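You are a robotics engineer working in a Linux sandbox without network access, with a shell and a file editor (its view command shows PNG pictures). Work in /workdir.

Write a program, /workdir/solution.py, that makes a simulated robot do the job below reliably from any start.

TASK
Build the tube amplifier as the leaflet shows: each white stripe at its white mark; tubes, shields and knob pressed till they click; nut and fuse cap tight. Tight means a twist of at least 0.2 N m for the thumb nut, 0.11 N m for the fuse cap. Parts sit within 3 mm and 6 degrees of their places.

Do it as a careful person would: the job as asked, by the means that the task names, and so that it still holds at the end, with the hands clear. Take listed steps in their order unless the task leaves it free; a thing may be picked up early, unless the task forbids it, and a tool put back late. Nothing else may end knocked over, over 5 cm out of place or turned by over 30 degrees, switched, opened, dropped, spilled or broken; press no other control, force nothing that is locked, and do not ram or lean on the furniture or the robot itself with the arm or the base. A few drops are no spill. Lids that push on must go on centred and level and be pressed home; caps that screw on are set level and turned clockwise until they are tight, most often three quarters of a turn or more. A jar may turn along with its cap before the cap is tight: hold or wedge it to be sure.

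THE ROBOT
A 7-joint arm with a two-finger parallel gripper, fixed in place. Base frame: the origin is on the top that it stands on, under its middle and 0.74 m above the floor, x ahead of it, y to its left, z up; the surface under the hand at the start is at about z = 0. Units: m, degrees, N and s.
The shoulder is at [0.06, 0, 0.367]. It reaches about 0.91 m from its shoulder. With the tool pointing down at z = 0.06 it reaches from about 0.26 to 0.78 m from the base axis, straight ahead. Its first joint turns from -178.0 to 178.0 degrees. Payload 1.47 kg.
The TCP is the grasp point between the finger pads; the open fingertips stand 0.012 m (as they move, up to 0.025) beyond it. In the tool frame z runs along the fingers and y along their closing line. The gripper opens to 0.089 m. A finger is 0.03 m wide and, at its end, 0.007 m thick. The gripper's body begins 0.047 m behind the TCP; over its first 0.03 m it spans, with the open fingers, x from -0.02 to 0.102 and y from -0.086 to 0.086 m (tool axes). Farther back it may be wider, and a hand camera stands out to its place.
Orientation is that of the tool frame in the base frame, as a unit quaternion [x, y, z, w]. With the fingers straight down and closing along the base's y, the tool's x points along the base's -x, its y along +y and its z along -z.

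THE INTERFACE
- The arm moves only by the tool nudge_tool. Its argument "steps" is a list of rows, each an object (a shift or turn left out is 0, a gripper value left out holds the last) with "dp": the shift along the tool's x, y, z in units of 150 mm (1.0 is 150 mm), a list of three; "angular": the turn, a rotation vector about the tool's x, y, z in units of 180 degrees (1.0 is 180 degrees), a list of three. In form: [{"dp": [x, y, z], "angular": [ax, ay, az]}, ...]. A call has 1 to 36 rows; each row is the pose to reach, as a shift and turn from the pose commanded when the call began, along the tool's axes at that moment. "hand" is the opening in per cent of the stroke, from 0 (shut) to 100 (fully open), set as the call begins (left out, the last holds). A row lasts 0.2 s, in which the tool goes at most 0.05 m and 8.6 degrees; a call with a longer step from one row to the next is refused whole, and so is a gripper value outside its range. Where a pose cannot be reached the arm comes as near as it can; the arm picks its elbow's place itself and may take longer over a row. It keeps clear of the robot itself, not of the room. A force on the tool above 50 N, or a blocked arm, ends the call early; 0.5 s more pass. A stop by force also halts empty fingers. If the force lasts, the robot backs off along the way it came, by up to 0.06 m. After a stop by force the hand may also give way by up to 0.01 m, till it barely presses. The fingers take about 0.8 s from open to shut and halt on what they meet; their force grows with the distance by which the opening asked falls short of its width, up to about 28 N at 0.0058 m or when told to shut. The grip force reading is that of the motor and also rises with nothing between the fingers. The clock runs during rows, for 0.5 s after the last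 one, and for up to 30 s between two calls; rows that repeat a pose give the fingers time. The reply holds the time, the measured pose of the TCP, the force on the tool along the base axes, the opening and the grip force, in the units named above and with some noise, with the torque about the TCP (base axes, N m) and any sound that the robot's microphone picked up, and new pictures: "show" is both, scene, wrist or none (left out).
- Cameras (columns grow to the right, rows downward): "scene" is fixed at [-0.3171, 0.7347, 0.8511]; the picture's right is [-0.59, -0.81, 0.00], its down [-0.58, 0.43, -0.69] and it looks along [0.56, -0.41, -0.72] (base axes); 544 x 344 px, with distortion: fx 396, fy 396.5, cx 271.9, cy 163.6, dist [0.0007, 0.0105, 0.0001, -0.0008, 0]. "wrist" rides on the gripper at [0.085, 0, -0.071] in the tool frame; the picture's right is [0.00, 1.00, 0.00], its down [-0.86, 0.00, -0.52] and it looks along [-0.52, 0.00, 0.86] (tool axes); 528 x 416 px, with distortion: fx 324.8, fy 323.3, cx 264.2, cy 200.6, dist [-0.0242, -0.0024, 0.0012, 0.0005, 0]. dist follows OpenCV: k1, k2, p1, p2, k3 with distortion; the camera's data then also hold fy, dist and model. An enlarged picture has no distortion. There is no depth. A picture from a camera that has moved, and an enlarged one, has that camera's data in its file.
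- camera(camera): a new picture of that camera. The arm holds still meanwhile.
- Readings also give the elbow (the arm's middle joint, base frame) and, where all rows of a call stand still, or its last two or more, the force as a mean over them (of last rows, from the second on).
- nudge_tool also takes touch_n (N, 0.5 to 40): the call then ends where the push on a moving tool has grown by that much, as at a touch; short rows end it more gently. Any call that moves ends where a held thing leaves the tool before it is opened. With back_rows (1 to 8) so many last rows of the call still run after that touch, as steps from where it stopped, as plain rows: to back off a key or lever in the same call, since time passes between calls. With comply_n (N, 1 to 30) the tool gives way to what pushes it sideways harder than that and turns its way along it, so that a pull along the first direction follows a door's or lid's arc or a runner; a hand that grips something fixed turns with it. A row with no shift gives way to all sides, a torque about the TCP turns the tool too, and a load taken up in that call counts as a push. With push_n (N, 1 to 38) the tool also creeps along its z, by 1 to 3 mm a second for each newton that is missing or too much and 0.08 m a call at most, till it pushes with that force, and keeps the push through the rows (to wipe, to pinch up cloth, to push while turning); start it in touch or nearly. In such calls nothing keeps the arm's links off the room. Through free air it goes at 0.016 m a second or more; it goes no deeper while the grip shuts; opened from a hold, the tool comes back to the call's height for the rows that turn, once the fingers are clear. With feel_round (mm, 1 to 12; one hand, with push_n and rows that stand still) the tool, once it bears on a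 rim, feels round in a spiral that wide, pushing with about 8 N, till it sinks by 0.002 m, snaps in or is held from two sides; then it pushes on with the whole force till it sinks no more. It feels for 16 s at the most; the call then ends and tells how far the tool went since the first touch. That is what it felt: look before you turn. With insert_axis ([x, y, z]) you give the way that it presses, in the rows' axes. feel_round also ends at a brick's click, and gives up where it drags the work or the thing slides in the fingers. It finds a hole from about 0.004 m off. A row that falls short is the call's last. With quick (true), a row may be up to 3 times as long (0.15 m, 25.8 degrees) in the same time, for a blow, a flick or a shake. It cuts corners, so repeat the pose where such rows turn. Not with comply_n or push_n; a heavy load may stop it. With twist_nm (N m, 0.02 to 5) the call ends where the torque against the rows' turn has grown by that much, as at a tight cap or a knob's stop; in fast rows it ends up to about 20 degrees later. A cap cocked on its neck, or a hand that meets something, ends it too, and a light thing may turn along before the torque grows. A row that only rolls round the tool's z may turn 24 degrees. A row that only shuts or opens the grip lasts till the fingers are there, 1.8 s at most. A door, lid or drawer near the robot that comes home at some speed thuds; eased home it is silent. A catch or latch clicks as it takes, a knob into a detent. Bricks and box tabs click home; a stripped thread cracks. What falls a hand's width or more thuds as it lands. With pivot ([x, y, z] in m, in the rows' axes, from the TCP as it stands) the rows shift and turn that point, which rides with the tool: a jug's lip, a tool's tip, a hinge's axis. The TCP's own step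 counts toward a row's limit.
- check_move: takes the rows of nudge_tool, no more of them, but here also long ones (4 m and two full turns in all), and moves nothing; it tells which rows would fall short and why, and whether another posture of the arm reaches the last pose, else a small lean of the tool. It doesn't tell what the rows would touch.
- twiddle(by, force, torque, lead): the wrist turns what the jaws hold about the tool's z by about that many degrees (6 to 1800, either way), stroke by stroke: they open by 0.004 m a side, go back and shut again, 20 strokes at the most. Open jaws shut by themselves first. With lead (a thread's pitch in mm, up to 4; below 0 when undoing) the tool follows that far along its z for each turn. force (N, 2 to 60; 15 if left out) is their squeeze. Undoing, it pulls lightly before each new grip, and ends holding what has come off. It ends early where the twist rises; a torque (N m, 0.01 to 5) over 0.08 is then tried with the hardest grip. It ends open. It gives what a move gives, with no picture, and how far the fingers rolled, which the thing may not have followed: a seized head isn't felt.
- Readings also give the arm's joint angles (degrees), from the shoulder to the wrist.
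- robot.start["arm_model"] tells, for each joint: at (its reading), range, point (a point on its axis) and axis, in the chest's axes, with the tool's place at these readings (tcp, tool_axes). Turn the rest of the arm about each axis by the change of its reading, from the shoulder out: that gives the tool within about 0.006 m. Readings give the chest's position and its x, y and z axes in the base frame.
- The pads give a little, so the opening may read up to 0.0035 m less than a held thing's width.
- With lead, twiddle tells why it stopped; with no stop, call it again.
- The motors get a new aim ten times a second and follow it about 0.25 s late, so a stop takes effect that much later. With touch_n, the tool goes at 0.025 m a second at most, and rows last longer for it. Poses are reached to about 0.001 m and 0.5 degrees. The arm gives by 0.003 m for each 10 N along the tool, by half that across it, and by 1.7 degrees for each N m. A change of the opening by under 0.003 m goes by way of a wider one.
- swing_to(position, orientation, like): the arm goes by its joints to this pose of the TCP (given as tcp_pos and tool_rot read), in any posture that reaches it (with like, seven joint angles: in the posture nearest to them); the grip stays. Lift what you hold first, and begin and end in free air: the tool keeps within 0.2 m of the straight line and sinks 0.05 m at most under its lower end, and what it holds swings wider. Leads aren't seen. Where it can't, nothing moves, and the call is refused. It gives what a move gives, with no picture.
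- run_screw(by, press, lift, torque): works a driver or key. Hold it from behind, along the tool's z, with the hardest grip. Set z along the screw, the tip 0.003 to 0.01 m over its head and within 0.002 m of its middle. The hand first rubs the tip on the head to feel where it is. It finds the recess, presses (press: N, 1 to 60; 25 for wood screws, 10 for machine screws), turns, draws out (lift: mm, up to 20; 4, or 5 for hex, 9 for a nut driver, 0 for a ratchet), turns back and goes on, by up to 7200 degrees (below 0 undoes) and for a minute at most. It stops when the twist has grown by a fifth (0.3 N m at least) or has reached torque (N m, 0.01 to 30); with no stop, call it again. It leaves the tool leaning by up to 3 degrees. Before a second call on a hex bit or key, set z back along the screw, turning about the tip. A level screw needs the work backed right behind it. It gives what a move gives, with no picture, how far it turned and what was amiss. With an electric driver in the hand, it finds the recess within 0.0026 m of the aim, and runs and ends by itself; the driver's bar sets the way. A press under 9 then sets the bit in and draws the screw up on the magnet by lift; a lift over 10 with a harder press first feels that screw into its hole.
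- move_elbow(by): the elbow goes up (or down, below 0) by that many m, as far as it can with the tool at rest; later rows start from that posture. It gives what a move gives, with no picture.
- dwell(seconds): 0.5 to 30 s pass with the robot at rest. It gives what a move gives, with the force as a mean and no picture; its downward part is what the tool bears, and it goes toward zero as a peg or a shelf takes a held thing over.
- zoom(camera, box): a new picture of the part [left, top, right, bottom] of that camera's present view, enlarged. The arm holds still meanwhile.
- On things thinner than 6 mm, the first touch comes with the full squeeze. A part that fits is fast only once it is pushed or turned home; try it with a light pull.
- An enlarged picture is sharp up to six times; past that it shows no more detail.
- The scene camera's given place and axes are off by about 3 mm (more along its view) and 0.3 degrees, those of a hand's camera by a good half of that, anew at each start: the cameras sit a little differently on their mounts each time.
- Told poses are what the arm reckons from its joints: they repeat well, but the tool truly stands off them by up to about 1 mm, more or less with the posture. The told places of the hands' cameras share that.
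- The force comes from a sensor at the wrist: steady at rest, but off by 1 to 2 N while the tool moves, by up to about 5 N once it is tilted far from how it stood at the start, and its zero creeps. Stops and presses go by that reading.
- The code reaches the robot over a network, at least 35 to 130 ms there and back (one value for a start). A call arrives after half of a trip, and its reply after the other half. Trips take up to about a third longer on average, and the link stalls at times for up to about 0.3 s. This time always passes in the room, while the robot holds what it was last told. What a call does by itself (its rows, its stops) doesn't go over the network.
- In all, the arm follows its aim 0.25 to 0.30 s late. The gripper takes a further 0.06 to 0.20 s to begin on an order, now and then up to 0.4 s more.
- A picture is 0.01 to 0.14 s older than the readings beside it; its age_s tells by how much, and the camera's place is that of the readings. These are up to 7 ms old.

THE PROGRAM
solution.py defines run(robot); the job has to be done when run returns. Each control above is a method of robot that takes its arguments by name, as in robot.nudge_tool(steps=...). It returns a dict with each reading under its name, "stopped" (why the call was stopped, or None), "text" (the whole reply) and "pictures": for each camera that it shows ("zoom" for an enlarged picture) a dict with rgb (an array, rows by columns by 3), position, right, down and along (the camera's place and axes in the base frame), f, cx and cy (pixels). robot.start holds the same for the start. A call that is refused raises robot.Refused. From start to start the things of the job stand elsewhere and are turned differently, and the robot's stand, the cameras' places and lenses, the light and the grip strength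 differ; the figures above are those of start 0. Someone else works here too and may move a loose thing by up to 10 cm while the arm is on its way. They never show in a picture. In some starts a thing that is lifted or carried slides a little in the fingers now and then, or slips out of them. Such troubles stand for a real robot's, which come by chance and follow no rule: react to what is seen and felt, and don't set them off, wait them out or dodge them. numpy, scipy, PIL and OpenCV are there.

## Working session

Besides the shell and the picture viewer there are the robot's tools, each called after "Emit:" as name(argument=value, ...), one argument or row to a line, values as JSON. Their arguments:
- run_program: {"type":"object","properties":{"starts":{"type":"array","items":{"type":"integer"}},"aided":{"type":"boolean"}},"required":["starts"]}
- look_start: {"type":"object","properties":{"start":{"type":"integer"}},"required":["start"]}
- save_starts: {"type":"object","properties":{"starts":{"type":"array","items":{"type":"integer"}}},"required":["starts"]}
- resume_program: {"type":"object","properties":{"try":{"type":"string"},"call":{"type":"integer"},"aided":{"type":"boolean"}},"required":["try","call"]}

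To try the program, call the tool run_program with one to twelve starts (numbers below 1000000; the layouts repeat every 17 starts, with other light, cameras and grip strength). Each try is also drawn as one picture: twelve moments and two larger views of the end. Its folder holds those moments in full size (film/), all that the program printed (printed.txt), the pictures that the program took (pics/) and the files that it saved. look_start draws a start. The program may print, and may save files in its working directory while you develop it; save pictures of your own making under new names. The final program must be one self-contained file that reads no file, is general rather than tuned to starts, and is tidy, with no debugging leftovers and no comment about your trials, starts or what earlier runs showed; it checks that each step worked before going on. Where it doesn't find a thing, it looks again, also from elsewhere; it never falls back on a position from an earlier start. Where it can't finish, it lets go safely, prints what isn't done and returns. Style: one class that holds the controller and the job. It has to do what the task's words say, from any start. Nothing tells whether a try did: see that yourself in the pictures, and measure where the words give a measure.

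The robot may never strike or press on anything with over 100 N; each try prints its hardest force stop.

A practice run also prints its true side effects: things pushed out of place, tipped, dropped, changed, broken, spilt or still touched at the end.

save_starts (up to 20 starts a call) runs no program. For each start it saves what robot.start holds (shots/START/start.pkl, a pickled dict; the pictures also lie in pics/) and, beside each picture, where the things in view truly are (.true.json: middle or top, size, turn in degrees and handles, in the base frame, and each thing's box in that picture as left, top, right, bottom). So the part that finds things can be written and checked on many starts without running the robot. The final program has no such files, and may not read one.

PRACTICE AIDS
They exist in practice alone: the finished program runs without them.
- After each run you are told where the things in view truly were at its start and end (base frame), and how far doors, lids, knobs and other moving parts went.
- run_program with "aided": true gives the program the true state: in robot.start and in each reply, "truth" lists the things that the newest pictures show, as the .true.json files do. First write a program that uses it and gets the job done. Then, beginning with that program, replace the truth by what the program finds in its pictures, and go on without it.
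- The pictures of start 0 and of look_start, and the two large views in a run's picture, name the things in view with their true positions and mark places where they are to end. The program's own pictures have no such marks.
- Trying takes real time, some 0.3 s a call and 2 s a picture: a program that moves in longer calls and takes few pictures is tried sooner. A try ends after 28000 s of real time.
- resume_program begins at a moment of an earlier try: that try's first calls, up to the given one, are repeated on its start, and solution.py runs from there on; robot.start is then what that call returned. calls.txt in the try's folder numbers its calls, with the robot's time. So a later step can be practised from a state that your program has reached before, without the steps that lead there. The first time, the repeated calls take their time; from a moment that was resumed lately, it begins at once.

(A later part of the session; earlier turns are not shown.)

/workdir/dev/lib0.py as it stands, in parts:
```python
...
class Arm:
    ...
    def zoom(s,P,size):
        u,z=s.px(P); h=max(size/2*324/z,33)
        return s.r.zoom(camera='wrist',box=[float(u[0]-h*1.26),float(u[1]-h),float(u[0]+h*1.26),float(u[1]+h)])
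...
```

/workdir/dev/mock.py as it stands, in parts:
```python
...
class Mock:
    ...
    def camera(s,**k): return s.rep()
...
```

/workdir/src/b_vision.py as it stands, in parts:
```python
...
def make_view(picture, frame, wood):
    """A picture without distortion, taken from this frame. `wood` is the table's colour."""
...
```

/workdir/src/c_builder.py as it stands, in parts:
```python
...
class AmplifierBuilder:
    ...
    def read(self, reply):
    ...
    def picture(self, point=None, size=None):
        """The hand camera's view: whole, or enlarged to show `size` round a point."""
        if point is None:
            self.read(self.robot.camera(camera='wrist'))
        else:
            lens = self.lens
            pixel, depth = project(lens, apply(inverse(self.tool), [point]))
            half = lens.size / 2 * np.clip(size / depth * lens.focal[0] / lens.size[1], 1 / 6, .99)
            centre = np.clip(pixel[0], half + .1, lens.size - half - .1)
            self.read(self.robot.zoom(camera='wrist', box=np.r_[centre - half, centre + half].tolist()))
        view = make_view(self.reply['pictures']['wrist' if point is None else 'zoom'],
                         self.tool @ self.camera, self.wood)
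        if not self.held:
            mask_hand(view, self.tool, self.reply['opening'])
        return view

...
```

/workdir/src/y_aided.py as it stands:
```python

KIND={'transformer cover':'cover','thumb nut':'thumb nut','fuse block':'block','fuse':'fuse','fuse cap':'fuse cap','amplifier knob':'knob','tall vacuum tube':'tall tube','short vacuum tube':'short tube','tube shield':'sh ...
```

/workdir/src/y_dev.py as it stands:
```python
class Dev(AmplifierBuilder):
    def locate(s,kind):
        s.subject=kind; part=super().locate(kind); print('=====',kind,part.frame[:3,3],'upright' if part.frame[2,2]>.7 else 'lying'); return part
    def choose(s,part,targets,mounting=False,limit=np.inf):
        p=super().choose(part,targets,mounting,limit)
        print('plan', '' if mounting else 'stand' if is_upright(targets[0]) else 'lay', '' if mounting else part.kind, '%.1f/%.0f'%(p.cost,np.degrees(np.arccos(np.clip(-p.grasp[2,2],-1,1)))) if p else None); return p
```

Emit:
run_program(
  starts=[85,87,90,93,97,99],
  aided=true,
)

```text
start 85: the program crashed; ended at 2 s after 4 calls; force stops 0; side effects: none; picture: runs/021_start85/film.png
truly, at the start (base frame, m): amplifier chassis middle [0.233, 0.184, 0.06], turned -87.0 degrees; tall vacuum tube middle [0.339, 0.482, 0.056], turned -97.0 degrees; tall vacuum tube middle [0.157, 0.433, 0.017], turned 83.0 degrees; short vacuum tube middle [0.312, 0.417, 0.042], turned -87.0 degrees; short vacuum tube middle [0.132, 0.564, 0.037], turned -153.0 degrees; tube shield middle [0.342, 0.583, 0.039], turned 93.0 degrees; tube shield middle [0.457, 0.631, 0.039], turned -105.0 degrees; thumb nut middle [0.28, -0.239, 0.007], turned 95.0 degrees; fuse cap middle [0.256, -0.15, 0.013], turned -167.0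 degrees; amplifier knob middle [0.282, -0.012, 0.009], turned 125.0 degrees; tube holder middle [0.293, 0.463, 0.009], turned -112.0 degrees
truly, at the end (base frame, m): amplifier chassis middle [0.233, 0.184, 0.06], turned -87.0 degrees; transformer cover middle [0.38, -0.014, 0.029], turned 85.0 degrees; tall vacuum tube middle [0.339, 0.482, 0.056], turned -97.0 degrees; tall vacuum tube middle [0.157, 0.433, 0.017], turned 83.0 degrees; short vacuum tube middle [0.312, 0.417, 0.042], turned -87.0 degrees; short vacuum tube middle [0.132, 0.564, 0.037], turned -153.0 degrees; tube shield middle [0.342, 0.583, 0.039], turned 93.0 degrees; tube shield middle [0.457, 0.631, 0.039], turned -105.0 degrees; thumb nut middle [0.28, -0.239, 0.007], turned 95.0 degrees; amplifier knob middle [0.282, -0.012, 0.009], turned 125.0 degrees
Traceback (most recent call last):
  File "solution.py", line 1796, in run
    with open('log.txt', 'w') as f, contextlib.redirect_stdout(f): b.build()
                                                                   ~~~~~~~^^
  File "solution.py", line 1734, in build
    self.survey()
    ~~~~~~~~~~~^^
  File "solution.py", line 1160, in survey
    self.chassis, score = find_chassis([self.scene_picture(), self.picture()])
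                                                              ~~~~~~~~~~~~^^
  File "solution.py", line 1084, in picture
    self.read(self.robot.camera(camera='wrist'))
    ~~~~~~~~~^^^^^^^^^^^^^^^^^^^^^^^^^^^^^^^^^^^
  File "solution.py", line 919, in read
    self.tool = shift(*reply['tcp_pos'])
                       ~~~~~^^^^^^^^^^^
KeyError: 'tcp_pos'

During handling of the above exception, another exception occurred:

Traceback (most recent call last):
  File "solution.py", line 1799, in run
    import resource; log.save(); print('cpu', round(time.process_time()), 'MB', resource.getrusage(0).ru_maxrss // 1000, 'calls', log.n, 'pics', len(log.pics), 'robot time', b.reply['time_s'])
                                                                                                                                                                              ~~~~~~~^^^^^^^^^^
KeyError: 'time_s'

start 87: the program crashed; ended at 5 s after 5 calls; force stops 0; side effects: none; picture: runs/021_start87/film.png
truly, at the start (base frame, m): amplifier chassis middle [0.231, -0.11, 0.06], turned -130.0 degrees; transformer cover middle [0.406, -0.151, 0.029], turned -50.0 degrees; tall vacuum tube middle [0.571, 0.194, 0.017], turned -95.0 degrees; tall vacuum tube middle [0.337, 0.167, 0.017], turned 57.0 degrees; short vacuum tube middle [0.473, -0.085, 0.037], turned 62.0 degrees; short vacuum tube middle [0.299, 0.123, 0.037], turned 139.0 degrees; tube shield middle [0.622, 0.057, 0.039], turned -149.0 degrees; tube shield middle [0.453, 0.205, 0.039], turned 51.0 degrees; thumb nut middle [0.104, -0.284, 0.007], turned 58.0 degrees; fuse cap middle [0.214, -0.352, 0.013], turned 50.0 degrees; amplifier knob middle [-0.022, -0.347, 0.009], turned 81.0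 degrees; leaflet middle [0.504, -0.268, 0.133], turned -135.0 degrees; fuse block middle [0.107, -0.406, 0.007], turned -161.0 degrees
truly, at the end (base frame, m): amplifier chassis middle [0.231, -0.11, 0.06], turned -130.0 degrees; transformer cover middle [0.406, -0.151, 0.029], turned -50.0 degrees; fuse middle [0.107, -0.406, 0.016], turned -161.0 degrees; tall vacuum tube middle [0.571, 0.194, 0.017], turned -95.0 degrees; tall vacuum tube middle [0.337, 0.167, 0.017], turned 57.0 degrees; short vacuum tube middle [0.473, -0.085, 0.037], turned 62.0 degrees; short vacuum tube middle [0.299, 0.123, 0.037], turned 139.0 degrees; tube shield middle [0.622, 0.057, 0.039], turned -149.0 degrees; tube shield middle [0.453, 0.205, 0.039], turned 51.0 degrees; thumb nut middle [0.104, -0.284, 0.007], turned 58.0 degrees; fuse cap middle [0.214, -0.352, 0.013], turned 50.0 degrees; amplifier knob middle [-0.022, -0.347, 0.009], turned 81.0 degrees; leaflet middle [0.504, -0.268, 0.133], turned -135.0 degrees
Traceback (most recent call last):
  File "solution.py", line 1796, in run
    with open('log.txt', 'w') as f, contextlib.redirect_stdout(f): b.build()
                                                                   ~~~~~~~^^
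  File "solution.py", line 1734, in build
    self.survey()
    ~~~~~~~~~~~^^
  File "solution.py", line 1165, in survey
    views += [self.scene_picture(), self.picture()]
                                    ~~~~~~~~~~~~^^
  File "solution.py", line 1084, in picture
    self.read(self.robot.camera(camera='wrist'))
    ~~~~~~~~~^^^^^^^^^^^^^^^^^^^^^^^^^^^^^^^^^^^
  File "solution.py", line 919, in read
    self.tool = shift(*reply['tcp_pos'])
                       ~~~~~^^^^^^^^^^^
KeyError: 'tcp_pos'

During handling of the above exception, another exception occurred:

Traceback (most recent call last):
  File "solution.py", line 1799, in run
    import resource; log.save(); print('cpu', round(time.process_time()), 'MB', resource.getrusage(0).ru_maxrss // 1000, 'calls', log.n, 'pics', len(log.pics), 'robot time', b.reply['time_s'])
                                                                                                                                                                              ~~~~~~~^^^^^^^^^^
KeyError: 'time_s'

start 90: the program crashed; ended at 5 s after 5 calls; force stops 0; side effects: none; picture: runs/021_start90/film.png
truly, at the start (base frame, m): amplifier chassis middle [0.325, -0.098, 0.06], turned -126.0 degrees; transformer cover middle [0.142, -0.408, 0.029], turned -19.0 degrees; tall vacuum tube middle [0.74, 0.167, 0.017], turned 111.0 degrees; tall vacuum tube middle [0.332, 0.144, 0.017], turned -38.0 degrees; short vacuum tube middle [0.592, 0.077, 0.042], turned -127.0 degrees; short vacuum tube middle [0.403, 0.285, 0.037], turned -19.0 degrees; tube shield middle [0.719, 0.204, 0.039], turned -2.0 degrees; tube shield middle [0.641, 0.263, 0.039], turned 148.0 degrees; thumb nut middle [0.219, 0.007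, 0.007], turned 134.0 degrees; fuse cap middle [0.159, -0.246, 0.013], turned -90.0 degrees; amplifier knob middle [0.263, -0.343, 0.009], turned 68.0 degrees; leaflet middle [0.554, -0.216, 0.133], turned -133.0 degrees
truly, at the end (base frame, m): amplifier chassis middle [0.325, -0.098, 0.06], turned -126.0 degrees; transformer cover middle [0.142, -0.408, 0.029], turned -19.0 degrees; fuse middle [0.071, -0.159, 0.016], turned -166.0 degrees; tall vacuum tube middle [0.74, 0.167, 0.017], turned 111.0 degrees; tall vacuum tube middle [0.332, 0.144, 0.017], turned -38.0 degrees; short vacuum tube middle [0.592, 0.077, 0.042], turned -127.0 degrees; short vacuum tube middle [0.403, 0.285, 0.037], turned -19.0 degrees; tube shield middle [0.719, 0.204, 0.039], turned -2.0 degrees; tube shield middle [0.641, 0.263, 0.039], turned 148.0 degrees; thumb nut middle [0.219, 0.007, 0.007], turned 134.0 degrees; fuse cap middle [0.159, -0.246, 0.013], turned -90.0 degrees; amplifier knob middle [0.263, -0.343, 0.009], turned 68.0 degrees; leaflet middle [0.554, -0.216, 0.133], turned -133.0 degrees
Traceback (most recent call last):
  File "solution.py", line 1796, in run
    with open('log.txt', 'w') as f, contextlib.redirect_stdout(f): b.build()
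                                                                   ~~~~~~~^^
  File "solution.py", line 1734, in build
    self.survey()
    ~~~~~~~~~~~^^
  File "solution.py", line 1165, in survey
    views += [self.scene_picture(), self.picture()]
                                    ~~~~~~~~~~~~^^
  File "solution.py", line 1084, in picture
    self.read(self.robot.camera(camera='wrist'))
    ~~~~~~~~~^^^^^^^^^^^^^^^^^^^^^^^^^^^^^^^^^^^
  File "solution.py", line 919, in read
    self.tool = shift(*reply['tcp_pos'])
                       ~~~~~^^^^^^^^^^^
KeyError: 'tcp_pos'

During handling of the above exception, another exception occurred:

Traceback (most recent call last):
  File "solution.py", line 1799, in run
    import resource; log.save(); print('cpu', round(time.process_time()), 'MB', resource.getrusage(0).ru_maxrss // 1000, 'calls', log.n, 'pics', len(log.pics), 'robot time', b.reply['time_s'])
                                                                                                                                                                              ~~~~~~~^^^^^^^^^^
KeyError: 'time_s'

start 93: the program crashed; ended at 5 s after 5 calls; force stops 0; side effects: none; picture: runs/021_start93/film.png
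truly, at the start (base frame, m): amplifier chassis middle [0.284, -0.035, 0.06], turned -130.0 degrees; transformer cover middle [0.24, -0.452, 0.029], turned -60.0 degrees; tall vacuum tube middle [0.6, 0.258, 0.017], turned -81.0 degrees; tall vacuum tube middle [0.4, 0.127, 0.017], turned 29.0 degrees; short vacuum tube middle [0.593, 0.013, 0.037], turned -10.0 degrees; short vacuum tube middle [0.461, 0.235, 0.015], turned 65.0 degrees; tube shield middle [0.489, -0.042, 0.039], turned 151.0 degrees; tube shield middle [0.707, 0.011, 0.039], turned 115.0 degrees; thumb nut middle [0.194, -0.223, 0.007], turned 138.0 degrees; fuse cap middle [0.335, -0.172, 0.013], turned -76.0 degrees; amplifier knob middle [0.225, -0.318, 0.009], turned -61.0 degrees; leaflet middle [0.558, -0.233, 0.133], turned -135.0 degrees; fuse block middle [0.121, -0.279, 0.007], turned -158.0 degrees
truly, at the end (base frame, m): amplifier chassis middle [0.284, -0.035, 0.06], turned -130.0 degrees; transformer cover middle [0.24, -0.452, 0.029], turned -60.0 degrees; fuse middle [0.121, -0.279, 0.016], turned -158.0 degrees; tall vacuum tube middle [0.6, 0.258, 0.017], turned -81.0 degrees; tall vacuum tube middle [0.4, 0.127, 0.017], turned 29.0 degrees; short vacuum tube middle [0.593, 0.013, 0.037], turned -10.0 degrees; short vacuum tube middle [0.461, 0.235, 0.015], turned 65.0 degrees; tube shield middle [0.489, -0.042, 0.039], turned 151.0 degrees; tube shield middle [0.707, 0.011, 0.039], turned 115.0 degrees; thumb nut middle [0.194, -0.223, 0.007], turned 138.0 degrees; fuse cap middle [0.335, -0.172, 0.013], turned -76.0 degrees; amplifier knob middle [0.225, -0.318, 0.009], turned -61.0 degrees; leaflet middle [0.558, -0.233, 0.133], turned -135.0 degrees
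Traceback (most recent call last):
  File "solution.py", line 1796, in run
    with open('log.txt', 'w') as f, contextlib.redirect_stdout(f): b.build()
                                                                   ~~~~~~~^^
  File "solution.py", line 1734, in build
    self.survey()
    ~~~~~~~~~~~^^
  File "solution.py", line 1165, in survey
    views += [self.scene_picture(), self.picture()]
                                    ~~~~~~~~~~~~^^
  File "solution.py", line 1084, in picture
    self.read(self.robot.camera(camera='wrist'))
    ~~~~~~~~~^^^^^^^^^^^^^^^^^^^^^^^^^^^^^^^^^^^
  File "solution.py", line 919, in read
    self.tool = shift(*reply['tcp_pos'])
                       ~~~~~^^^^^^^^^^^
KeyError: 'tcp_pos'

During handling of the above exception, another exception occurred:

Traceback (most recent call last):
  File "solution.py", line 1799, in run
    import resource; log.save(); print('cpu', round(time.process_time()), 'MB', resource.getrusage(0).ru_maxrss // 1000, 'calls', log.n, 'pics', len(log.pics), 'robot time', b.reply['time_s'])
                                                                                                                                                                              ~~~~~~~^^^^^^^^^^
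KeyError: 'time_s'

start 97: the program crashed; ended at 5 s after 5 calls; force stops 0; side effects: none; picture: runs/021_start97/film.png
truly, at the start (base frame, m): amplifier chassis middle [0.344, -0.042, 0.06], turned -125.0 degrees; transformer cover middle [0.334, -0.385, 0.029], turned 40.0 degrees; tall vacuum tube middle [0.669, 0.077, 0.017], turned -44.0 degrees; tall vacuum tube middle [0.31, 0.202, 0.017], turned -2.0 degrees; short vacuum tube middle [0.511, 0.113, 0.042], turned -108.0 degrees; short vacuum tube middle [0.465, 0.277, 0.037], turned -57.0 degrees; tube shield middle [0.501, 0.332, 0.039], turned -113.0 degrees; tube shield middle [0.757, 0.123, 0.039], turned 12.0 degrees; thumb nut middle [0.176, -0.192, 0.007], turned 27.0 degrees; fuse cap middle [0.095, -0.354, 0.013], turned -90.0 degrees; amplifier knob middle [0.253, -0.237, 0.009], turned -67.0 degrees; tube holder middle [0.509, 0.163, 0.009], turned -133.0 degrees
truly, at the end (base frame, m): amplifier chassis middle [0.344, -0.042, 0.06], turned -125.0 degrees; transformer cover middle [0.334, -0.385, 0.029], turned 40.0 degrees; fuse middle [0.142, -0.273, 0.016], turned -114.0 degrees; tall vacuum tube middle [0.669, 0.077, 0.017], turned -44.0 degrees; tall vacuum tube middle [0.31, 0.202, 0.017], turned -2.0 degrees; short vacuum tube middle [0.511, 0.113, 0.042], turned -108.0 degrees; short vacuum tube middle [0.465, 0.277, 0.037], turned -57.0 degrees; tube shield middle [0.501, 0.332, 0.039], turned -113.0 degrees; tube shield middle [0.757, 0.123, 0.039], turned 12.0 degrees; thumb nut middle [0.176, -0.192, 0.007], turned 27.0 degrees; fuse cap middle [0.095, -0.354, 0.013], turned -90.0 degrees; amplifier knob middle [0.253, -0.237, 0.009], turned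 -67.0 degrees; leaflet middle [0.528, -0.186, 0.133], turned -136.0 degrees
Traceback (most recent call last):
  File "solution.py", line 1796, in run
    with open('log.txt', 'w') as f, contextlib.redirect_stdout(f): b.build()
                                                                   ~~~~~~~^^
  File "solution.py", line 1734, in build
    self.survey()
    ~~~~~~~~~~~^^
  File "solution.py", line 1165, in survey
    views += [self.scene_picture(), self.picture()]
                                    ~~~~~~~~~~~~^^
  File "solution.py", line 1084, in picture
    self.read(self.robot.camera(camera='wrist'))
    ~~~~~~~~~^^^^^^^^^^^^^^^^^^^^^^^^^^^^^^^^^^^
  File "solution.py", line 919, in read
    self.tool = shift(*reply['tcp_pos'])
                       ~~~~~^^^^^^^^^^^
KeyError: 'tcp_pos'

During handling of the above exception, another exception occurred:

Traceback (most recent call last):
  File "solution.py", line 1799, in run
    import resource; log.save(); print('cpu', round(time.process_time()), 'MB', resource.getrusage(0).ru_maxrss // 1000, 'calls', log.n, 'pics', len(log.pics), 'robot time', b.reply['time_s'])
                                                                                                                                                                              ~~~~~~~^^^^^^^^^^
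KeyError: 'time_s'

start 99: the program crashed; ended at 6 s after 5 calls; force stops 0; side effects: none; picture: runs/021_start99/film.png
truly, at the start (base frame, m): amplifier chassis middle [0.324, -0.105, 0.06], turned -135.0 degrees; transformer cover middle [0.185, -0.47, 0.029], turned -36.0 degrees; tall vacuum tube middle [0.616, 0.103, 0.056], turned -94.0 degrees; tall vacuum tube middle [0.225, 0.139, 0.017], turned 46.0 degrees; short vacuum tube middle [0.593, 0.037, 0.042], turned -84.0 degrees; short vacuum tube middle [0.323, 0.157, 0.037], turned 0.0 degrees; tube shield middle [0.611, 0.239, 0.039], turned 27.0 degrees; tube shield middle [0.445, 0.257, 0.039], turned -175.0 degrees; thumb nut middle [0.133, -0.201, 0.007], turned -63.0 degrees; fuse cap middle [0.249, -0.361, 0.013], turned -90.0 degrees; amplifier knob middle [0.064, -0.41, 0.009], turned -87.0 degrees; leaflet middle [0.52, -0.261, 0.133], turned -136.0 degrees
truly, at the end (base frame, m): amplifier chassis middle [0.324, -0.105, 0.06], turned -135.0 degrees; transformer cover middle [0.185, -0.47, 0.029], turned -36.0 degrees; fuse middle [0.073, -0.133, 0.016], turned -150.0 degrees; tall vacuum tube middle [0.616, 0.103, 0.056], turned -94.0 degrees; tall vacuum tube middle [0.225, 0.139, 0.017], turned 46.0 degrees; short vacuum tube middle [0.593, 0.037, 0.042], turned -84.0 degrees; short vacuum tube middle [0.323, 0.157, 0.037], turned 0.0 degrees; tube shield middle [0.611, 0.239, 0.039], turned 27.0 degrees; tube shield middle [0.445, 0.257, 0.039], turned -175.0 degrees; thumb nut middle [0.133, -0.201, 0.007], turned -63.0 degrees; fuse cap middle [0.249, -0.361, 0.013], turned -90.0 degrees; amplifier knob middle [0.064, -0.41, 0.009], turned -87.0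 degrees; leaflet middle [0.52, -0.261, 0.133], turned -136.0 degrees
Traceback (most recent call last):
  File "solution.py", line 1796, in run
    with open('log.txt', 'w') as f, contextlib.redirect_stdout(f): b.build()
                                                                   ~~~~~~~^^
  File "solution.py", line 1734, in build
    self.survey()
    ~~~~~~~~~~~^^
  File "solution.py", line 1165, in survey
    views += [self.scene_picture(), self.picture()]
                                    ~~~~~~~~~~~~^^
  File "solution.py", line 1084, in picture
    self.read(self.robot.camera(camera='wrist'))
    ~~~~~~~~~^^^^^^^^^^^^^^^^^^^^^^^^^^^^^^^^^^^
  File "solution.py", line 919, in read
    self.tool = shift(*reply['tcp_pos'])
                       ~~~~~^^^^^^^^^^^
KeyError: 'tcp_pos'

During handling of the above exception, another exception occurred:

Traceback (most recent call last):
  File "solution.py", line 1799, in run
    import resource; log.save(); print('cpu', round(time.process_time()), 'MB', resource.getrusage(0).ru_maxrss // 1000, 'calls', log.n, 'pics', len(log.pics), 'robot time', b.reply['time_s'])
                                                                                                                                                                              ~~~~~~~^^^^^^^^^^
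KeyError: 'time_s'
```

```bash
cd /workdir && python3 - <<'E'
p='src/c_builder.py'; s=open(p).read()
s=s.replace("""            self.read(self.robot.camera(camera='wrist'))
""","""            picture = self.robot.camera(camera='wrist')['pictures']['wrist']
""")
s=s.replace("""            self.read(self.robot.zoom(camera='wrist', box=np.r_[centre - half, centre + half].tolist()))
        view = make_view(self.reply['pictures']['wrist' if point is None else 'zoom'],
                         self.tool @ self.camera, self.wood)
""","""            box = np.r_[centre - half, centre + half].tolist()
            picture = self.robot.zoom(camera='wrist', box=box)['pictures']['zoom']
        view = make_view(picture, self.tool @ self.camera, self.wood)
""")
open(p,'w').write(s)
E
cat runs/021_start85/log.txt | cut -c1-220; cat dev/mock.py | head -120; cat dev/res.py; dev/mk.sh y_aided.py y_dev.py z_log.py
```

```text
1 survey/scene_picture camera
2 survey 3  t1 p 29.6 519.9 419.4 F 0.1 -0.1 -0.4 Mz -0.01 o89.0 q 86 8 8 92 -1 80 -86 
3 survey/scene_picture camera
4 survey camera
import sys,io,contextlib,time,copy,glob,re; sys.path[:0]=['/workdir','/workdir/dev']
import solution as S
from solution import *
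from cam import start
from data import *
class Mock:
    class Refused(Exception): pass
    def __init__(s,k):
        s.start=start(k); s.T=shift(*s.start['tcp_pos']); s.T[:3,:3]=Rotation.from_quat(s.start['tool_rot']).as_matrix(); s.o=.089; s.t=0; s.b=None; s.turns=0
    def rep(s,stopped=None,text=''):
        return dict(tcp_pos=s.T[:3,3].tolist(),tool_rot=Rotation.from_matrix(s.T[:3,:3]).as_quat().tolist(),opening=s.o,stopped=stopped,text=text,time_s=s.t,pictures={**s.start['pictures'],'zoom':s.start['pictures']['wrist']},contact_force=[0,0,0],moment=[0,0,.5],**{'joint angles':[0]*7})
    def nudge_tool(s,steps,hand=None,**k):
        assert 0<len(steps)<=36
        if hand is not None: s.o=hand*.00089 if hand else s.b.w
        T0=s.T; prev=np.eye(4); Pv=shift(*k.get('pivot',(0,0,0)))
        for r in steps:
            D=Pv@shift(*(np.array(r.get('dp',[0,0,0]))*.15))@spin(np.array(r.get('angular',[0,0,0]))*np.pi)@inverse(Pv)
            e=inverse(prev)@D; assert length(e[:3,3])<.05; prev=D; s.T=T0@D; s.t+=.2
        s.t+=.6
        if 'push_n' in k: return s.rep(text='heard: snap')
        if 'twist_nm' in k:
            s.turns+=len(steps)*8
            if s.turns>500: s.turns=0; return s.rep('twist')
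        return s.rep()
    def swing_to(s,position,orientation,like):
        s.T=shift(*position); s.T[:3,:3]=Rotation.from_quat(orientation).as_matrix(); s.t+=3
        return s.rep()
    def check_move(s,steps): return s.rep(text='ok')
    def camera(s,**k): return s.rep()
    zoom=camera
def layout(k):
    run=os.path.basename(glob.glob('/workdir/runs/0[12][90]_start%d'%(68+k))[0]); return pickle.loads(pickle.load(open('/workdir/runs/'+run+'/pics.pkl','rb'))[-1]['state'])
class M(Dev):
    def survey(s):
        st=layout(s.k%17); s.chassis,s.table,s.leaflet,s.loose=st['chassis'],st['table'],st['leaflet'],st['loose']; s.rnd=np.random.default_rng(s.k)
        home=turn('z',heading(s.chassis[:3,3]-SHOULDER)); home=moved(home@shift(.32,0,.42)@turn('x',180),SHOULDER*[1,1,0]); s.swing(home,joints_for(home))
        for k in s.missing(): s.loose.append(Record(kind=k,frame=shift(*s.free_spots(None,1)[0])))
        for t in s.loose: t.scores=[1,0]
        if os.environ.get('SWEEP'):
            pl=s.resting_places(); v=s.sweep(pl[pl[:,2]==0],.36); n=sum(sees(mask_solids(x,s.surroundings(*s.loose)),[middle(t) for t in s.loose]).astype(int) for x in v); print('sweep',len(v),'%.0fs'%s.robot.t,n); raise KeyError
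    def grasp(s,tool,width,overlap): s.w=width; super().grasp(tool,width,overlap)
    def inspect(s,part):
        if not s.look_at(middle(part),.2,(22,32)): print('NOLOOK')
        return True
    def put_down(s,t):
        p=s.held; lying=not is_upright(p.frame); super().put_down(t)
        if lying: p.frame=p.frame@turn('z',s.rnd.uniform(0,360))
    def check_place(s,p): return True
    def check_grip(s): pass
    def check_chassis(s,v): return 0
    def check_seat(s,p):
        if not s.look_at(middle(p),.2,(25,35,45),heading(-s.chassis[:3,1]) if 'tube' in p.kind else None): print('NOSEAT')
    def resists_a_pull(s): return True
    def search(s,c): print('SEARCH')
S.settle=lambda t,v: changed(t,scores=[0,0])
if __name__=='__main__':
  for k in map(int,sys.argv[1:]):
    r=Mock(k%17); b=M(r); b.k=k; r.b=b; t=time.time(); f=io.StringIO()
    try:
        with contextlib.redirect_stdout(f): b.build()
    except KeyError: pass
    L=[l for l in f.getvalue().split('\n') if not l.startswith(('[','height','stroke','stock','rack','twist','tight'))]
    txt=' '.join((l.split('[')[0] if l[:3]=='===' else l).replace('===== ','| ') for l in L)
    txt=txt.replace('thumb ','').replace(' tube','').replace('fuse cap','cap'); txt=re.sub(r'drag cost (\d+\.\d)\d*',r'drag \1',txt); txt=re.sub(r'slide costs \[.*?\]','',txt)
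    print(k,'%.0fs cpu, %.0f robot'%(time.time()-t,r.t),txt[:600],flush=True)
"""res.py RUN CALL snippet.py [extra src...]: build solution.py that restores the state of the last picture at or before CALL and runs the snippet's exp(b)."""
import sys,pickle,glob,base64,subprocess,zlib
run=glob.glob('/workdir/runs/%s*'%sys.argv[1])[0]; call=int(sys.argv[2])
P=[p for p in pickle.load(open(run+'/pics.pkl','rb')) if p['n']<=call][-1]
wrist=[p for p in pickle.load(open(run+'/pics.pkl','rb')) if p['camera']=='wrist' and 'dist' in p['pic']][0]['pic']
blob=base64.b64encode(zlib.compress(pickle.dumps(dict(state=P['state'],held=P['held'],grip=P['grip'],subject=P['subject'],lens=wrist,tool=P['tool'])))).decode()
subprocess.run(['/workdir/dev/mk.sh']+(sys.argv[4:] or ['y_aided.py'])+['z_log.py'])
open('/workdir/solution.py','a').write('''
def restore(b):
    import base64,zlib
    d=pickle.loads(zlib.decompress(base64.b64decode(%r)))
    for k,v in pickle.loads(d['state']).items(): setattr(b,k,v)
    b.lens=make_view({**d['lens'],'rgb':np.zeros((416,528,3))}); b.subject=d['subject']
    if d['held']:
        b.held=[p for p in b.loose if p.kind==d['held']][0]; b.grip=d['grip']
'''%blob+open(sys.argv[3]).read()+'''
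def _build(b):
    restore(b); exp(b)
globals().get('Dev',AmplifierBuilder).build=_build
''')
print(P['n'],P['who'],P['held'])
1799 /workdir/solution.py
```

Emit:
run_program(
  starts=[85,87,90,93,97,99],
  aided=true,
)

```text
start 85: the program ran to its end; ended at 871 s after 418 calls; force stops 0; side effects: amp cover is still touched; picture: runs/022_start85/film.png
truly, at the start (base frame, m): amplifier chassis middle [0.233, 0.184, 0.06], turned -87.0 degrees; tall vacuum tube middle [0.339, 0.482, 0.056], turned -97.0 degrees; tall vacuum tube middle [0.157, 0.433, 0.017], turned 83.0 degrees; short vacuum tube middle [0.312, 0.417, 0.042], turned -87.0 degrees; short vacuum tube middle [0.132, 0.564, 0.037], turned -153.0 degrees; tube shield middle [0.342, 0.583, 0.039], turned 93.0 degrees; tube shield middle [0.457, 0.631, 0.039], turned -105.0 degrees; thumb nut middle [0.28, -0.239, 0.007], turned 95.0 degrees; fuse cap middle [0.256, -0.15, 0.013], turned -167.0 degrees; amplifier knob middle [0.282, -0.012, 0.009], turned 125.0 degrees; tube holder middle [0.293, 0.463, 0.009], turned -112.0 degrees
truly, at the end (base frame, m): amplifier chassis middle [0.233, 0.184, 0.06], turned -87.0 degrees; transformer cover middle [0.278, 0.101, 0.272], turned -33.0 degrees; fuse middle [0.249, -0.096, 0.016], turned -88.0 degrees; tall vacuum tube middle [0.339, 0.482, 0.056], turned -97.0 degrees; tall vacuum tube middle [0.157, 0.433, 0.017], turned 83.0 degrees; short vacuum tube middle [0.312, 0.417, 0.042], turned -87.0 degrees; short vacuum tube middle [0.132, 0.564, 0.037], turned -153.0 degrees; tube shield middle [0.342, 0.583, 0.039], turned 93.0 degrees; tube shield middle [0.457, 0.631, 0.039], turned -105.0 degrees; thumb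 nut middle [0.28, -0.239, 0.007], turned 95.0 degrees; fuse cap middle [0.256, -0.15, 0.013], turned -167.0 degrees; amplifier knob middle [0.282, -0.012, 0.009], turned 125.0 degrees; leaflet middle [0.545, 0.209, 0.133], turned -91.0 degrees; fuse block middle [0.249, -0.096, 0.007], turned -88.0 degrees
search 0.13 14 ['holder', 'block', 'cover', 'thumb nut', 'fuse cap', 'knob', 'tall tube', 'short tube', 'shield']
search 0.3 14 ['thumb nut', 'short tube', 'shield']
search 1.5 14 []
cover: it does not go in
cover: it does not go in
search 0.13 10 []
cover: it does not go in
cover: it does not go in
search 0.13 11 []
cover: it does not go in
cover: it does not go in
Not done: cover, thumb nut, fuse, fuse cap, knob, tall tube, tall tube, short tube, short tube, shield, shield
cpu 150 MB 438 calls 418 pics 113 robot time 870.5

start 87: the program ran to its end; ended at 944 s after 472 calls; force stops 0; side effects: amp cover is still touched; picture: runs/022_start87/film.png
truly, at the start (base frame, m): amplifier chassis middle [0.231, -0.11, 0.06], turned -130.0 degrees; transformer cover middle [0.406, -0.151, 0.029], turned -50.0 degrees; tall vacuum tube middle [0.571, 0.194, 0.017], turned -95.0 degrees; tall vacuum tube middle [0.337, 0.167, 0.017], turned 57.0 degrees; short vacuum tube middle [0.473, -0.085, 0.037], turned 62.0 degrees; short vacuum tube middle [0.299, 0.123, 0.037], turned 139.0 degrees; tube shield middle [0.622, 0.057, 0.039], turned -149.0 degrees; tube shield middle [0.453, 0.205, 0.039], turned 51.0 degrees; thumb nut middle [0.104, -0.284, 0.007], turned 58.0 degrees; fuse cap middle [0.214, -0.352, 0.013], turned 50.0 degrees; amplifier knob middle [-0.022, -0.347, 0.009], turned 81.0 degrees; leaflet middle [0.504, -0.268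, 0.133], turned -135.0 degrees; fuse block middle [0.107, -0.406, 0.007], turned -161.0 degrees
truly, at the end (base frame, m): amplifier chassis middle [0.246, -0.12, 0.06], turned -121.0 degrees; transformer cover middle [0.229, -0.215, 0.279], turned 165.0 degrees; fuse middle [0.107, -0.406, 0.016], turned -161.0 degrees; tall vacuum tube middle [0.571, 0.194, 0.017], turned -95.0 degrees; tall vacuum tube middle [0.337, 0.167, 0.017], turned 57.0 degrees; short vacuum tube middle [0.473, -0.085, 0.037], turned 62.0 degrees; short vacuum tube middle [0.299, 0.123, 0.037], turned 139.0 degrees; tube shield middle [0.622, 0.057, 0.039], turned -149.0 degrees; tube shield middle [0.453, 0.205, 0.039], turned 51.0 degrees; thumb nut middle [0.104, -0.284, 0.007], turned 58.0 degrees; fuse cap middle [0.214, -0.352, 0.013], turned 50.0 degrees; amplifier knob middle [-0.022, -0.347, 0.009], turned 81.0 degrees; leaflet middle [0.504, -0.268, 0.133], turned -135.0 degrees; fuse block middle [0.107, -0.406, 0.007], turned -161.0 degrees
search 0.13 14 ['holder', 'block', 'thumb nut', 'fuse cap', 'knob', 'tall tube', 'short tube', 'shield']
search 0.3 14 ['knob', 'tall tube', 'shield']
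search 1.5 14 []
cover: it does not go in
cover: it does not go in
search 0.13 14 []
cover: it does not go in
cover: it does not go in
search 0.13 14 []
cover: it does not go in
cover: it does not go in
Not done: cover, thumb nut, fuse, fuse cap, knob, tall tube, tall tube, short tube, short tube, shield, shield
cpu 126 MB 423 calls 472 pics 124 robot time 944.5

start 90: the program ran to its end; ended at 812 s after 534 calls; force stops 0; side effects: none; picture: runs/022_start90/film.png
truly, at the start (base frame, m): amplifier chassis middle [0.325, -0.098, 0.06], turned -126.0 degrees; transformer cover middle [0.142, -0.408, 0.029], turned -19.0 degrees; tall vacuum tube middle [0.74, 0.167, 0.017], turned 111.0 degrees; tall vacuum tube middle [0.332, 0.144, 0.017], turned -38.0 degrees; short vacuum tube middle [0.592, 0.077, 0.042], turned -127.0 degrees; short vacuum tube middle [0.403, 0.285, 0.037], turned -19.0 degrees; tube shield middle [0.719, 0.204, 0.039], turned -2.0 degrees; tube shield middle [0.641, 0.263, 0.039], turned 148.0 degrees; thumb nut middle [0.219, 0.007, 0.007], turned 134.0 degrees; fuse cap middle [0.159, -0.246, 0.013], turned -90.0 degrees; amplifier knob middle [0.263, -0.343, 0.009], turned 68.0 degrees; leaflet middle [0.554, -0.216, 0.133], turned -133.0 degrees
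truly, at the end (base frame, m): amplifier chassis middle [0.325, -0.098, 0.06], turned -126.0 degrees; transformer cover middle [0.307, -0.186, 0.079], turned -126.0 degrees; fuse middle [0.071, -0.159, 0.016], turned -166.0 degrees; tall vacuum tube middle [0.74, 0.167, 0.017], turned 111.0 degrees; tall vacuum tube middle [0.332, 0.144, 0.017], turned -38.0 degrees; short vacuum tube middle [0.592, 0.077, 0.042], turned -127.0 degrees; short vacuum tube middle [0.403, 0.285, 0.037], turned -19.0 degrees; tube shield middle [0.719, 0.204, 0.039], turned -2.0 degrees; tube shield middle [0.641, 0.263, 0.039], turned 148.0 degrees; thumb nut middle [0.307, -0.186, 0.115], turned 128.0 degrees; fuse cap middle [0.159, -0.246, 0.013], turned -90.0 degrees; amplifier knob middle [0.263, -0.343, 0.009], turned 68.0 degrees; leaflet middle [0.554, -0.216, 0.133], turned -133.0 degrees; fuse block middle [0.071, -0.159, 0.007], turned -166.0 degrees
search 0.13 14 ['holder', 'block', 'cover', 'fuse cap', 'knob', 'tall tube', 'short tube', 'shield']
search 0.3 14 ['holder', 'cover', 'tall tube', 'shield']
search 1.5 14 []
fuse: there is no way to take it
search 0.13 10 []
fuse: there is no way to take it
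search 0.13 10 []
fuse: there is no way to take it
search 0.13 10 []
fuse: there is no way to take it
search 0.13 10 []
fuse: there is no way to take it
cpu 167 MB 428 calls 534 pics 159 robot time 812.0

start 93: the program ran to its end; ended at 980 s after 686 calls; force stops 0; side effects: none; picture: runs/022_start93/film.png
truly, at the start (base frame, m): amplifier chassis middle [0.284, -0.035, 0.06], turned -130.0 degrees; transformer cover middle [0.24, -0.452, 0.029], turned -60.0 degrees; tall vacuum tube middle [0.6, 0.258, 0.017], turned -81.0 degrees; tall vacuum tube middle [0.4, 0.127, 0.017], turned 29.0 degrees; short vacuum tube middle [0.593, 0.013, 0.037], turned -10.0 degrees; short vacuum tube middle [0.461, 0.235, 0.015], turned 65.0 degrees; tube shield middle [0.489, -0.042, 0.039], turned 151.0 degrees; tube shield middle [0.707, 0.011, 0.039], turned 115.0 degrees; thumb nut middle [0.194, -0.223, 0.007], turned 138.0 degrees; fuse cap middle [0.335, -0.172, 0.013], turned -76.0 degrees; amplifier knob middle [0.225, -0.318, 0.009], turned -61.0 degrees; leaflet middle [0.558, -0.233, 0.133], turned -135.0 degrees; fuse block middle [0.121, -0.279, 0.007], turned -158.0 degrees
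truly, at the end (base frame, m): amplifier chassis middle [0.283, -0.035, 0.06], turned -130.0 degrees; transformer cover middle [0.258, -0.121, 0.079], turned -130.0 degrees; tall vacuum tube middle [0.326, -0.049, 0.102], turned -131.0 degrees; tall vacuum tube middle [0.372, 0.006, 0.102], turned -130.0 degrees; short vacuum tube middle [0.266, 0.001, 0.088], turned -131.0 degrees; short vacuum tube middle [0.312, 0.056, 0.088], turned -130.0 degrees; tube shield middle [0.312, 0.056, 0.089], turned 171.0 degrees; tube shield middle [0.266, 0.001, 0.089], turned -114.0 degrees; thumb nut middle [0.259, -0.121, 0.115], turned -175.0 degrees; fuse cap middle [0.219, -0.041, 0.075], turned -40.0 degrees; amplifier knob middle [0.181, -0.085, 0.062], turned -130.0 degrees; tube holder middle [0.545, 0.127, 0.009], turned -133.0 degrees; leaflet middle [0.558, -0.233, 0.133], turned -135.0 degrees
thumb nut: it slipped out of the fingers
search 0.13 7 []
All done.
cpu 73 MB 427 calls 686 pics 134 robot time 980.1

start 97: the program ran to its end; ended at 1089 s after 713 calls; force stops 0; side effects: none; picture: runs/022_start97/film.png
truly, at the start (base frame, m): amplifier chassis middle [0.344, -0.042, 0.06], turned -125.0 degrees; transformer cover middle [0.334, -0.385, 0.029], turned 40.0 degrees; tall vacuum tube middle [0.669, 0.077, 0.017], turned -44.0 degrees; tall vacuum tube middle [0.31, 0.202, 0.017], turned -2.0 degrees; short vacuum tube middle [0.511, 0.113, 0.042], turned -108.0 degrees; short vacuum tube middle [0.465, 0.277, 0.037], turned -57.0 degrees; tube shield middle [0.501, 0.332, 0.039], turned -113.0 degrees; tube shield middle [0.757, 0.123, 0.039], turned 12.0 degrees; thumb nut middle [0.176, -0.192, 0.007], turned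 27.0 degrees; fuse cap middle [0.095, -0.354, 0.013], turned -90.0 degrees; amplifier knob middle [0.253, -0.237, 0.009], turned -67.0 degrees; tube holder middle [0.509, 0.163, 0.009], turned -133.0 degrees
truly, at the end (base frame, m): amplifier chassis middle [0.343, -0.042, 0.06], turned -125.0 degrees; transformer cover middle [0.326, -0.129, 0.079], turned -125.0 degrees; tall vacuum tube middle [0.428, 0.006, 0.102], turned -123.0 degrees; tall vacuum tube middle [0.387, -0.053, 0.102], turned -125.0 degrees; short vacuum tube middle [0.323, -0.008, 0.088], turned -123.0 degrees; short vacuum tube middle [0.364, 0.051, 0.088], turned -125.0 degrees; tube shield middle [0.323, -0.008, 0.089], turned -158.0 degrees; tube shield middle [0.364, 0.051, 0.089], turned 146.0 degrees; thumb nut middle [0.326, -0.129, 0.115], turned 123.0 degrees; fuse cap middle [0.279, -0.053, 0.075], turned -81.0 degrees; amplifier knob middle [0.246, -0.1, 0.062], turned -125.0 degrees; tube holder middle [0.509, 0.162, 0.009], turned -133.0 degrees; leaflet middle [0.528, -0.186, 0.133], turned -136.0 degrees
search 0.13 14 ['holder', 'block', 'cover', 'thumb nut', 'fuse', 'fuse cap', 'knob', 'tall tube', 'short tube', 'shield']
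search 0.3 14 ['cover', 'fuse cap', 'short tube', 'shield']
search 1.5 14 []
All done.
cpu 173 MB 399 calls 713 pics 146 robot time 1089.2

start 99: the program ran to its end; ended at 821 s after 520 calls; force stops 0; side effects: none; picture: runs/022_start99/film.png
truly, at the start (base frame, m): amplifier chassis middle [0.324, -0.105, 0.06], turned -135.0 degrees; transformer cover middle [0.185, -0.47, 0.029], turned -36.0 degrees; tall vacuum tube middle [0.616, 0.103, 0.056], turned -94.0 degrees; tall vacuum tube middle [0.225, 0.139, 0.017], turned 46.0 degrees; short vacuum tube middle [0.593, 0.037, 0.042], turned -84.0 degrees; short vacuum tube middle [0.323, 0.157, 0.037], turned 0.0 degrees; tube shield middle [0.611, 0.239, 0.039], turned 27.0 degrees; tube shield middle [0.445, 0.257, 0.039], turned -175.0 degrees; thumb nut middle [0.133, -0.201, 0.007], turned -63.0 degrees; fuse cap middle [0.249, -0.361, 0.013], turned -90.0 degrees; amplifier knob middle [0.064, -0.41, 0.009], turned -87.0 degrees; leaflet middle [0.52, -0.261, 0.133], turned -136.0 degrees
truly, at the end (base frame, m): amplifier chassis middle [0.323, -0.105, 0.06], turned -135.0 degrees; transformer cover middle [0.291, -0.188, 0.079], turned -135.0 degrees; tall vacuum tube middle [0.616, 0.103, 0.056], turned -94.0 degrees; tall vacuum tube middle [0.225, 0.139, 0.017], turned 46.0 degrees; short vacuum tube middle [0.593, 0.037, 0.042], turned -84.0 degrees; short vacuum tube middle [0.323, 0.157, 0.037], turned 0.0 degrees; tube shield middle [0.611, 0.239, 0.039], turned 27.0 degrees; tube shield middle [0.445, 0.257, 0.039], turned -175.0 degrees; thumb nut middle [0.291, -0.188, 0.115], turned 4.0 degrees; fuse cap middle [0.249, -0.361, 0.013], turned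 -90.0 degrees; amplifier knob middle [0.064, -0.41, 0.009], turned -87.0 degrees; leaflet middle [0.52, -0.261, 0.133], turned -136.0 degrees; fuse block middle [0.073, -0.133, 0.007], turned -150.0 degrees
search 0.13 14 ['holder', 'block', 'cover', 'thumb nut', 'fuse cap', 'knob', 'tall tube', 'short tube', 'shield']
search 0.3 14 ['cover', 'knob', 'shield']
search 1.5 14 []
fuse: there is no way to take it
search 0.13 13 []
fuse: there is no way to take it
search 0.13 9 []
fuse: there is no way to take it
search 0.13 10 []
fuse: there is no way to take it
search 0.13 9 []
fuse: there is no way to take it
cpu 163 MB 444 calls 520 pics 161 robot time 821.3
```

```bash
cd /workdir; cat > dev/lg.sh <<'E'
#!/bin/bash
# lg.sh RUN : summary lines of a log
grep -vE '^[0-9]+ |^stroke' runs/$1*/log.txt | cut -c1-${2:-170}
E
chmod +x dev/lg.sh; dev/lg.sh 022_start85 | head -40; sed -n 1,50p runs/022_start85/log.txt | cut -c1-150
```

```text
stock [] ['holder', 'block', 'cover', 'thumb nut', 'fuse', 'fuse cap', 'knob', 'tall tube', 'short tube', 'shield']
search 0.13 14 ['holder', 'block', 'cover', 'thumb nut', 'fuse cap', 'knob', 'tall tube', 'short tube', 'shield']
search 0.3 14 ['thumb nut', 'short tube', 'shield']
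search 1.5 14 []
slide costs [14.6 17.1 16.4 15.9 15.9 16.2]
inspect cover [0.5225 0.    ] [-0.9223  1.5997  0.    ]
===== cover [ 0.3781 -0.0435  0.028 ] lying
plan stand cover 1.4/55
place cover [0.4972 0.8298] [-1.1168 -0.9204  0.    ]
grip cover 0.41 [ 2.  0. -4.] [-0.  0.  0.]
inspect cover [0.5916 0.9064] [-0.9144 -0.1722  0.    ]
===== cover [-0.0535  0.4935  0.    ] upright
plan   1.1/16
place cover [0.5055 0.8333] [-0.6158  2.6635  0.    ]
grip cover 0.34 [-0.5  0.   1.5] [-0. -0.  0.]
chassis 0.61 [-0.4206 -0.2514] -0.1
height cover 66.4 False [0.3982 1.8627]
height cover 66.1 False [2.9506 2.5388]
height cover 66.2 False [5.158  3.2038]
height cover 66.0 False [7.9398 3.6609]
cover: it does not go in
grip cover 0.3 [-5.126   0.     -0.3522] [-0.  -3.2  0. ]
chassis 0.61 [-0.1187  0.5235] 0.18
height cover 67.0 False [0.4428 2.0529]
height cover 66.7 False [0.1876 5.0371]
height cover 66.4 False [-0.0307  7.4412]
height cover 66.6 False [2.0636 7.8589]
cover: it does not go in
grip cover 0.26 [-2.0466  0.     -0.2973] [-0.  -1.6 -0. ]
chassis 0.87 [ 0.7466 -0.4405] -0.09
search 0.13 10 []
inspect cover [0.5594 0.8963] [ 0.5482  0.9348 -0.    ]
===== cover [0.0428 0.3342 0.    ] upright
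plan   0.9/8
place cover [0.4401 0.8324] [-1.2111  1.3282  0.    ]
grip cover 0.31 [-2.5077  0.      0.6394] [ 0.  -1.6 -0. ]
chassis 0.62 [-0.4098  0.709 ] 0.08
height cover 68.2 False [-1.3013  2.9307]
height cover 67.2 False [1.267  2.5876]
height cover 67.1 False [3.8692 2.7505]
1 survey/scene_picture camera
2 survey 3  t1 p 29.6 519.9 419.4 F 0.1 -0.1 -0.4 Mz -0.01 o89.0 q 86 8 8 92 -1 80 -86 
3 survey/scene_picture camera
4 survey camera
5 survey/swing 0 {'position': [0.2773687714314905, 0.23484211122872406, 0.42], 'like': [47.24061359570325, -31.115901813544895, -0.02106021557483473, 
6 survey/scene_picture camera
7 survey camera
8 chassis_views/look_at/travel 1 {'hand': 78.65} t8 p 277.1 235.0 420.3 F 0.1 0.1 -0.1 Mz 0.0 o70.1 q 48 -31 0 130 0 81 0 
9 look_at/travel/swing 0 {'position': [0.23443265768242308, 0.22580201467715, 0.4203], 'like': [52.35707752658328, -38.17444990905736, -0.030517627151
10 chassis_views/look_at/travel 6  t13 p 232.9 225.6 183.2 F -0.4 -0.3 -0.1 Mz 0.0 o70.1 q 48 -21 6 165 3 37 110 
11 survey/chassis_views zoom
12 survey/chassis_views camera
13 chassis_views/look_at/travel 2 {'hand': 78.65} t14 p 233.4 226.0 223.1 F -0.1 0.0 -0.1 Mz 0.0 o70.1 q 50 -28 3 162 2 46 111 
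14 look_at/travel/swing 0 {'position': [0.23564419817261, 0.23500457833822042, 0.2232], 'like': [53.26489857605753, -26.232993417538665, -0.0420795962
15 chassis_views/look_at/travel 2  t18 p 235.0 234.6 182.5 F 0.0 -0.1 -0.3 Mz -0.01 o70.1 q 52 -19 1 163 1 36 8 
16 survey/chassis_views zoom
17 survey/chassis_views camera
18 chassis_views/look_at/travel 2 {'hand': 78.65} t19 p 235.2 234.7 223.1 F 0.2 0.1 -0.2 Mz -0.01 o70.1 q 52 -26 2 160 1 46 8 
19 look_at/travel/swing 0 {'position': [0.22585723352689907, 0.23238216906505024, 0.22272463527769645], 'like': [54.52480195515247, -28.11089494650485
20 chassis_views/look_at/travel 2  t23 p 225.5 232.0 182.9 F 0.1 0.2 0.0 Mz 0.0 o70.1 q 55 -21 -1 164 0 37 -110 
21 survey/chassis_views zoom
22 survey/chassis_views camera
stock [] ['holder', 'block', 'cover', 'thumb nut', 'fuse', 'fuse cap', 'knob', 'tall tube', 'short tube', 'shield']
23 sweep/look_at/travel 3 {'hand': 78.65} t26 p 163.7 262.0 215.3 F 0.0 0.1 -0.1 Mz 0.0 o70.1 q 62 -28 8 163 5 45 -100 
24 search/sweep camera
25 sweep/look_at/travel 1 {'hand': 78.65} t26 p 164.3 261.9 245.7 F 0.3 0.2 -0.1 Mz -0.01 o70.1 q 62 -32 7 160 4 52 -100 
26 look_at/travel/swing 0 {'position': [0.18756740134237102, 0.15606135259498016, 0.2462840694822317], 'like': [50.46751375825423, -40.789384455979786
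27 search/sweep camera
28 sweep/look_at/travel 2 {'hand': 78.65} t33 p 225.6 118.9 250.4 F -0.3 0.0 -0.2 Mz 0.0 o70.1 q 40 -40 -5 162 -3 70 128 
29 search/sweep camera
30 sweep/look_at/travel 1 {'hand': 78.65} t34 p 225.2 118.9 250.1 F 0.1 0.1 -0.3 Mz 0.0 o70.1 q 40 -40 -5 163 -3 70 128 
31 look_at/travel/swing 0 {'position': [0.2297854746291159, 0.16739142025465076, 0.2504], 'like': [46.54179877796341, -31.72018044947194, 0.1404296245
32 sweep/look_at/travel 2  t38 p 229.0 167.0 189.8 F 0.1 -0.2 0.0 Mz 0.0 o70.1 q 45 -24 2 163 -2 52 33 
33 search/sweep camera
34 sweep/look_at/travel 5 {'hand': 78.65} t40 p 396.2 179.5 175.1 F 0.1 0.1 -0.2 Mz -0.01 o70.1 q 37 -1 -9 146 0 35 13 
35 search/sweep camera
36 sweep/look_at/travel 1 {'hand': 78.65} t42 p 397.1 179.0 191.4 F 0.1 -0.1 -0.1 Mz -0.01 o70.1 q 36 -3 -9 146 0 38 13 
37 look_at/travel/swing 0 {'position': [0.1547336782082466, 0.2278996589290428, 0.19165083636459573], 'like': [66.29619223940244, -21.440846131308007,
38 search/sweep camera
39 sweep/look_at/travel 2 {'hand': 78.65} t45 p 135.4 225.5 188.3 F -0.1 -0.1 -0.1 Mz -0.01 o70.1 q 69 -23 0 163 3 52 -38 
40 search/sweep camera
41 sweep/look_at/travel 1 {'hand': 78.65} t46 p 134.8 225.9 204.5 F -0.1 0.1 -0.1 Mz -0.01 o70.1 q 69 -26 0 162 3 56 -37 
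42 look_at/travel/swing 0 {'position': [0.31433834513426806, 0.187938398500388, 0.2044920529049386], 'like': [36.49506067293515, -18.065419403897863, 
43 search/sweep camera
44 sweep/look_at/travel 1 {'hand': 78.65} t48 p 314.5 188.3 204.3 F -0.2 0.0 -0.2 Mz -0.01 o70.1 q 36 -18 0 158 0 40 -69 
45 look_at/travel/swing 0 {'position': [0.14121787325098042, 0.3169046661880963, 0.204], 'like': [75.65639058485581, -15.667421066903188, -0.032420258
46 sweep/look_at/travel 1  t51 p 141.8 316.4 174.7 F -0.2 0.1 0.0 Mz -0.01 o70.1 q 73 -10 2 157 1 34 -30 
47 search/sweep camera
48 sweep/look_at/travel 2 {'hand': 78.65} t52 p 141.1 357.8 175.7 F 0.0 -0.1 0.0 Mz 0.0 o70.1 q 73 -3 4 149 0 34 -28 
49 search/sweep camera
```

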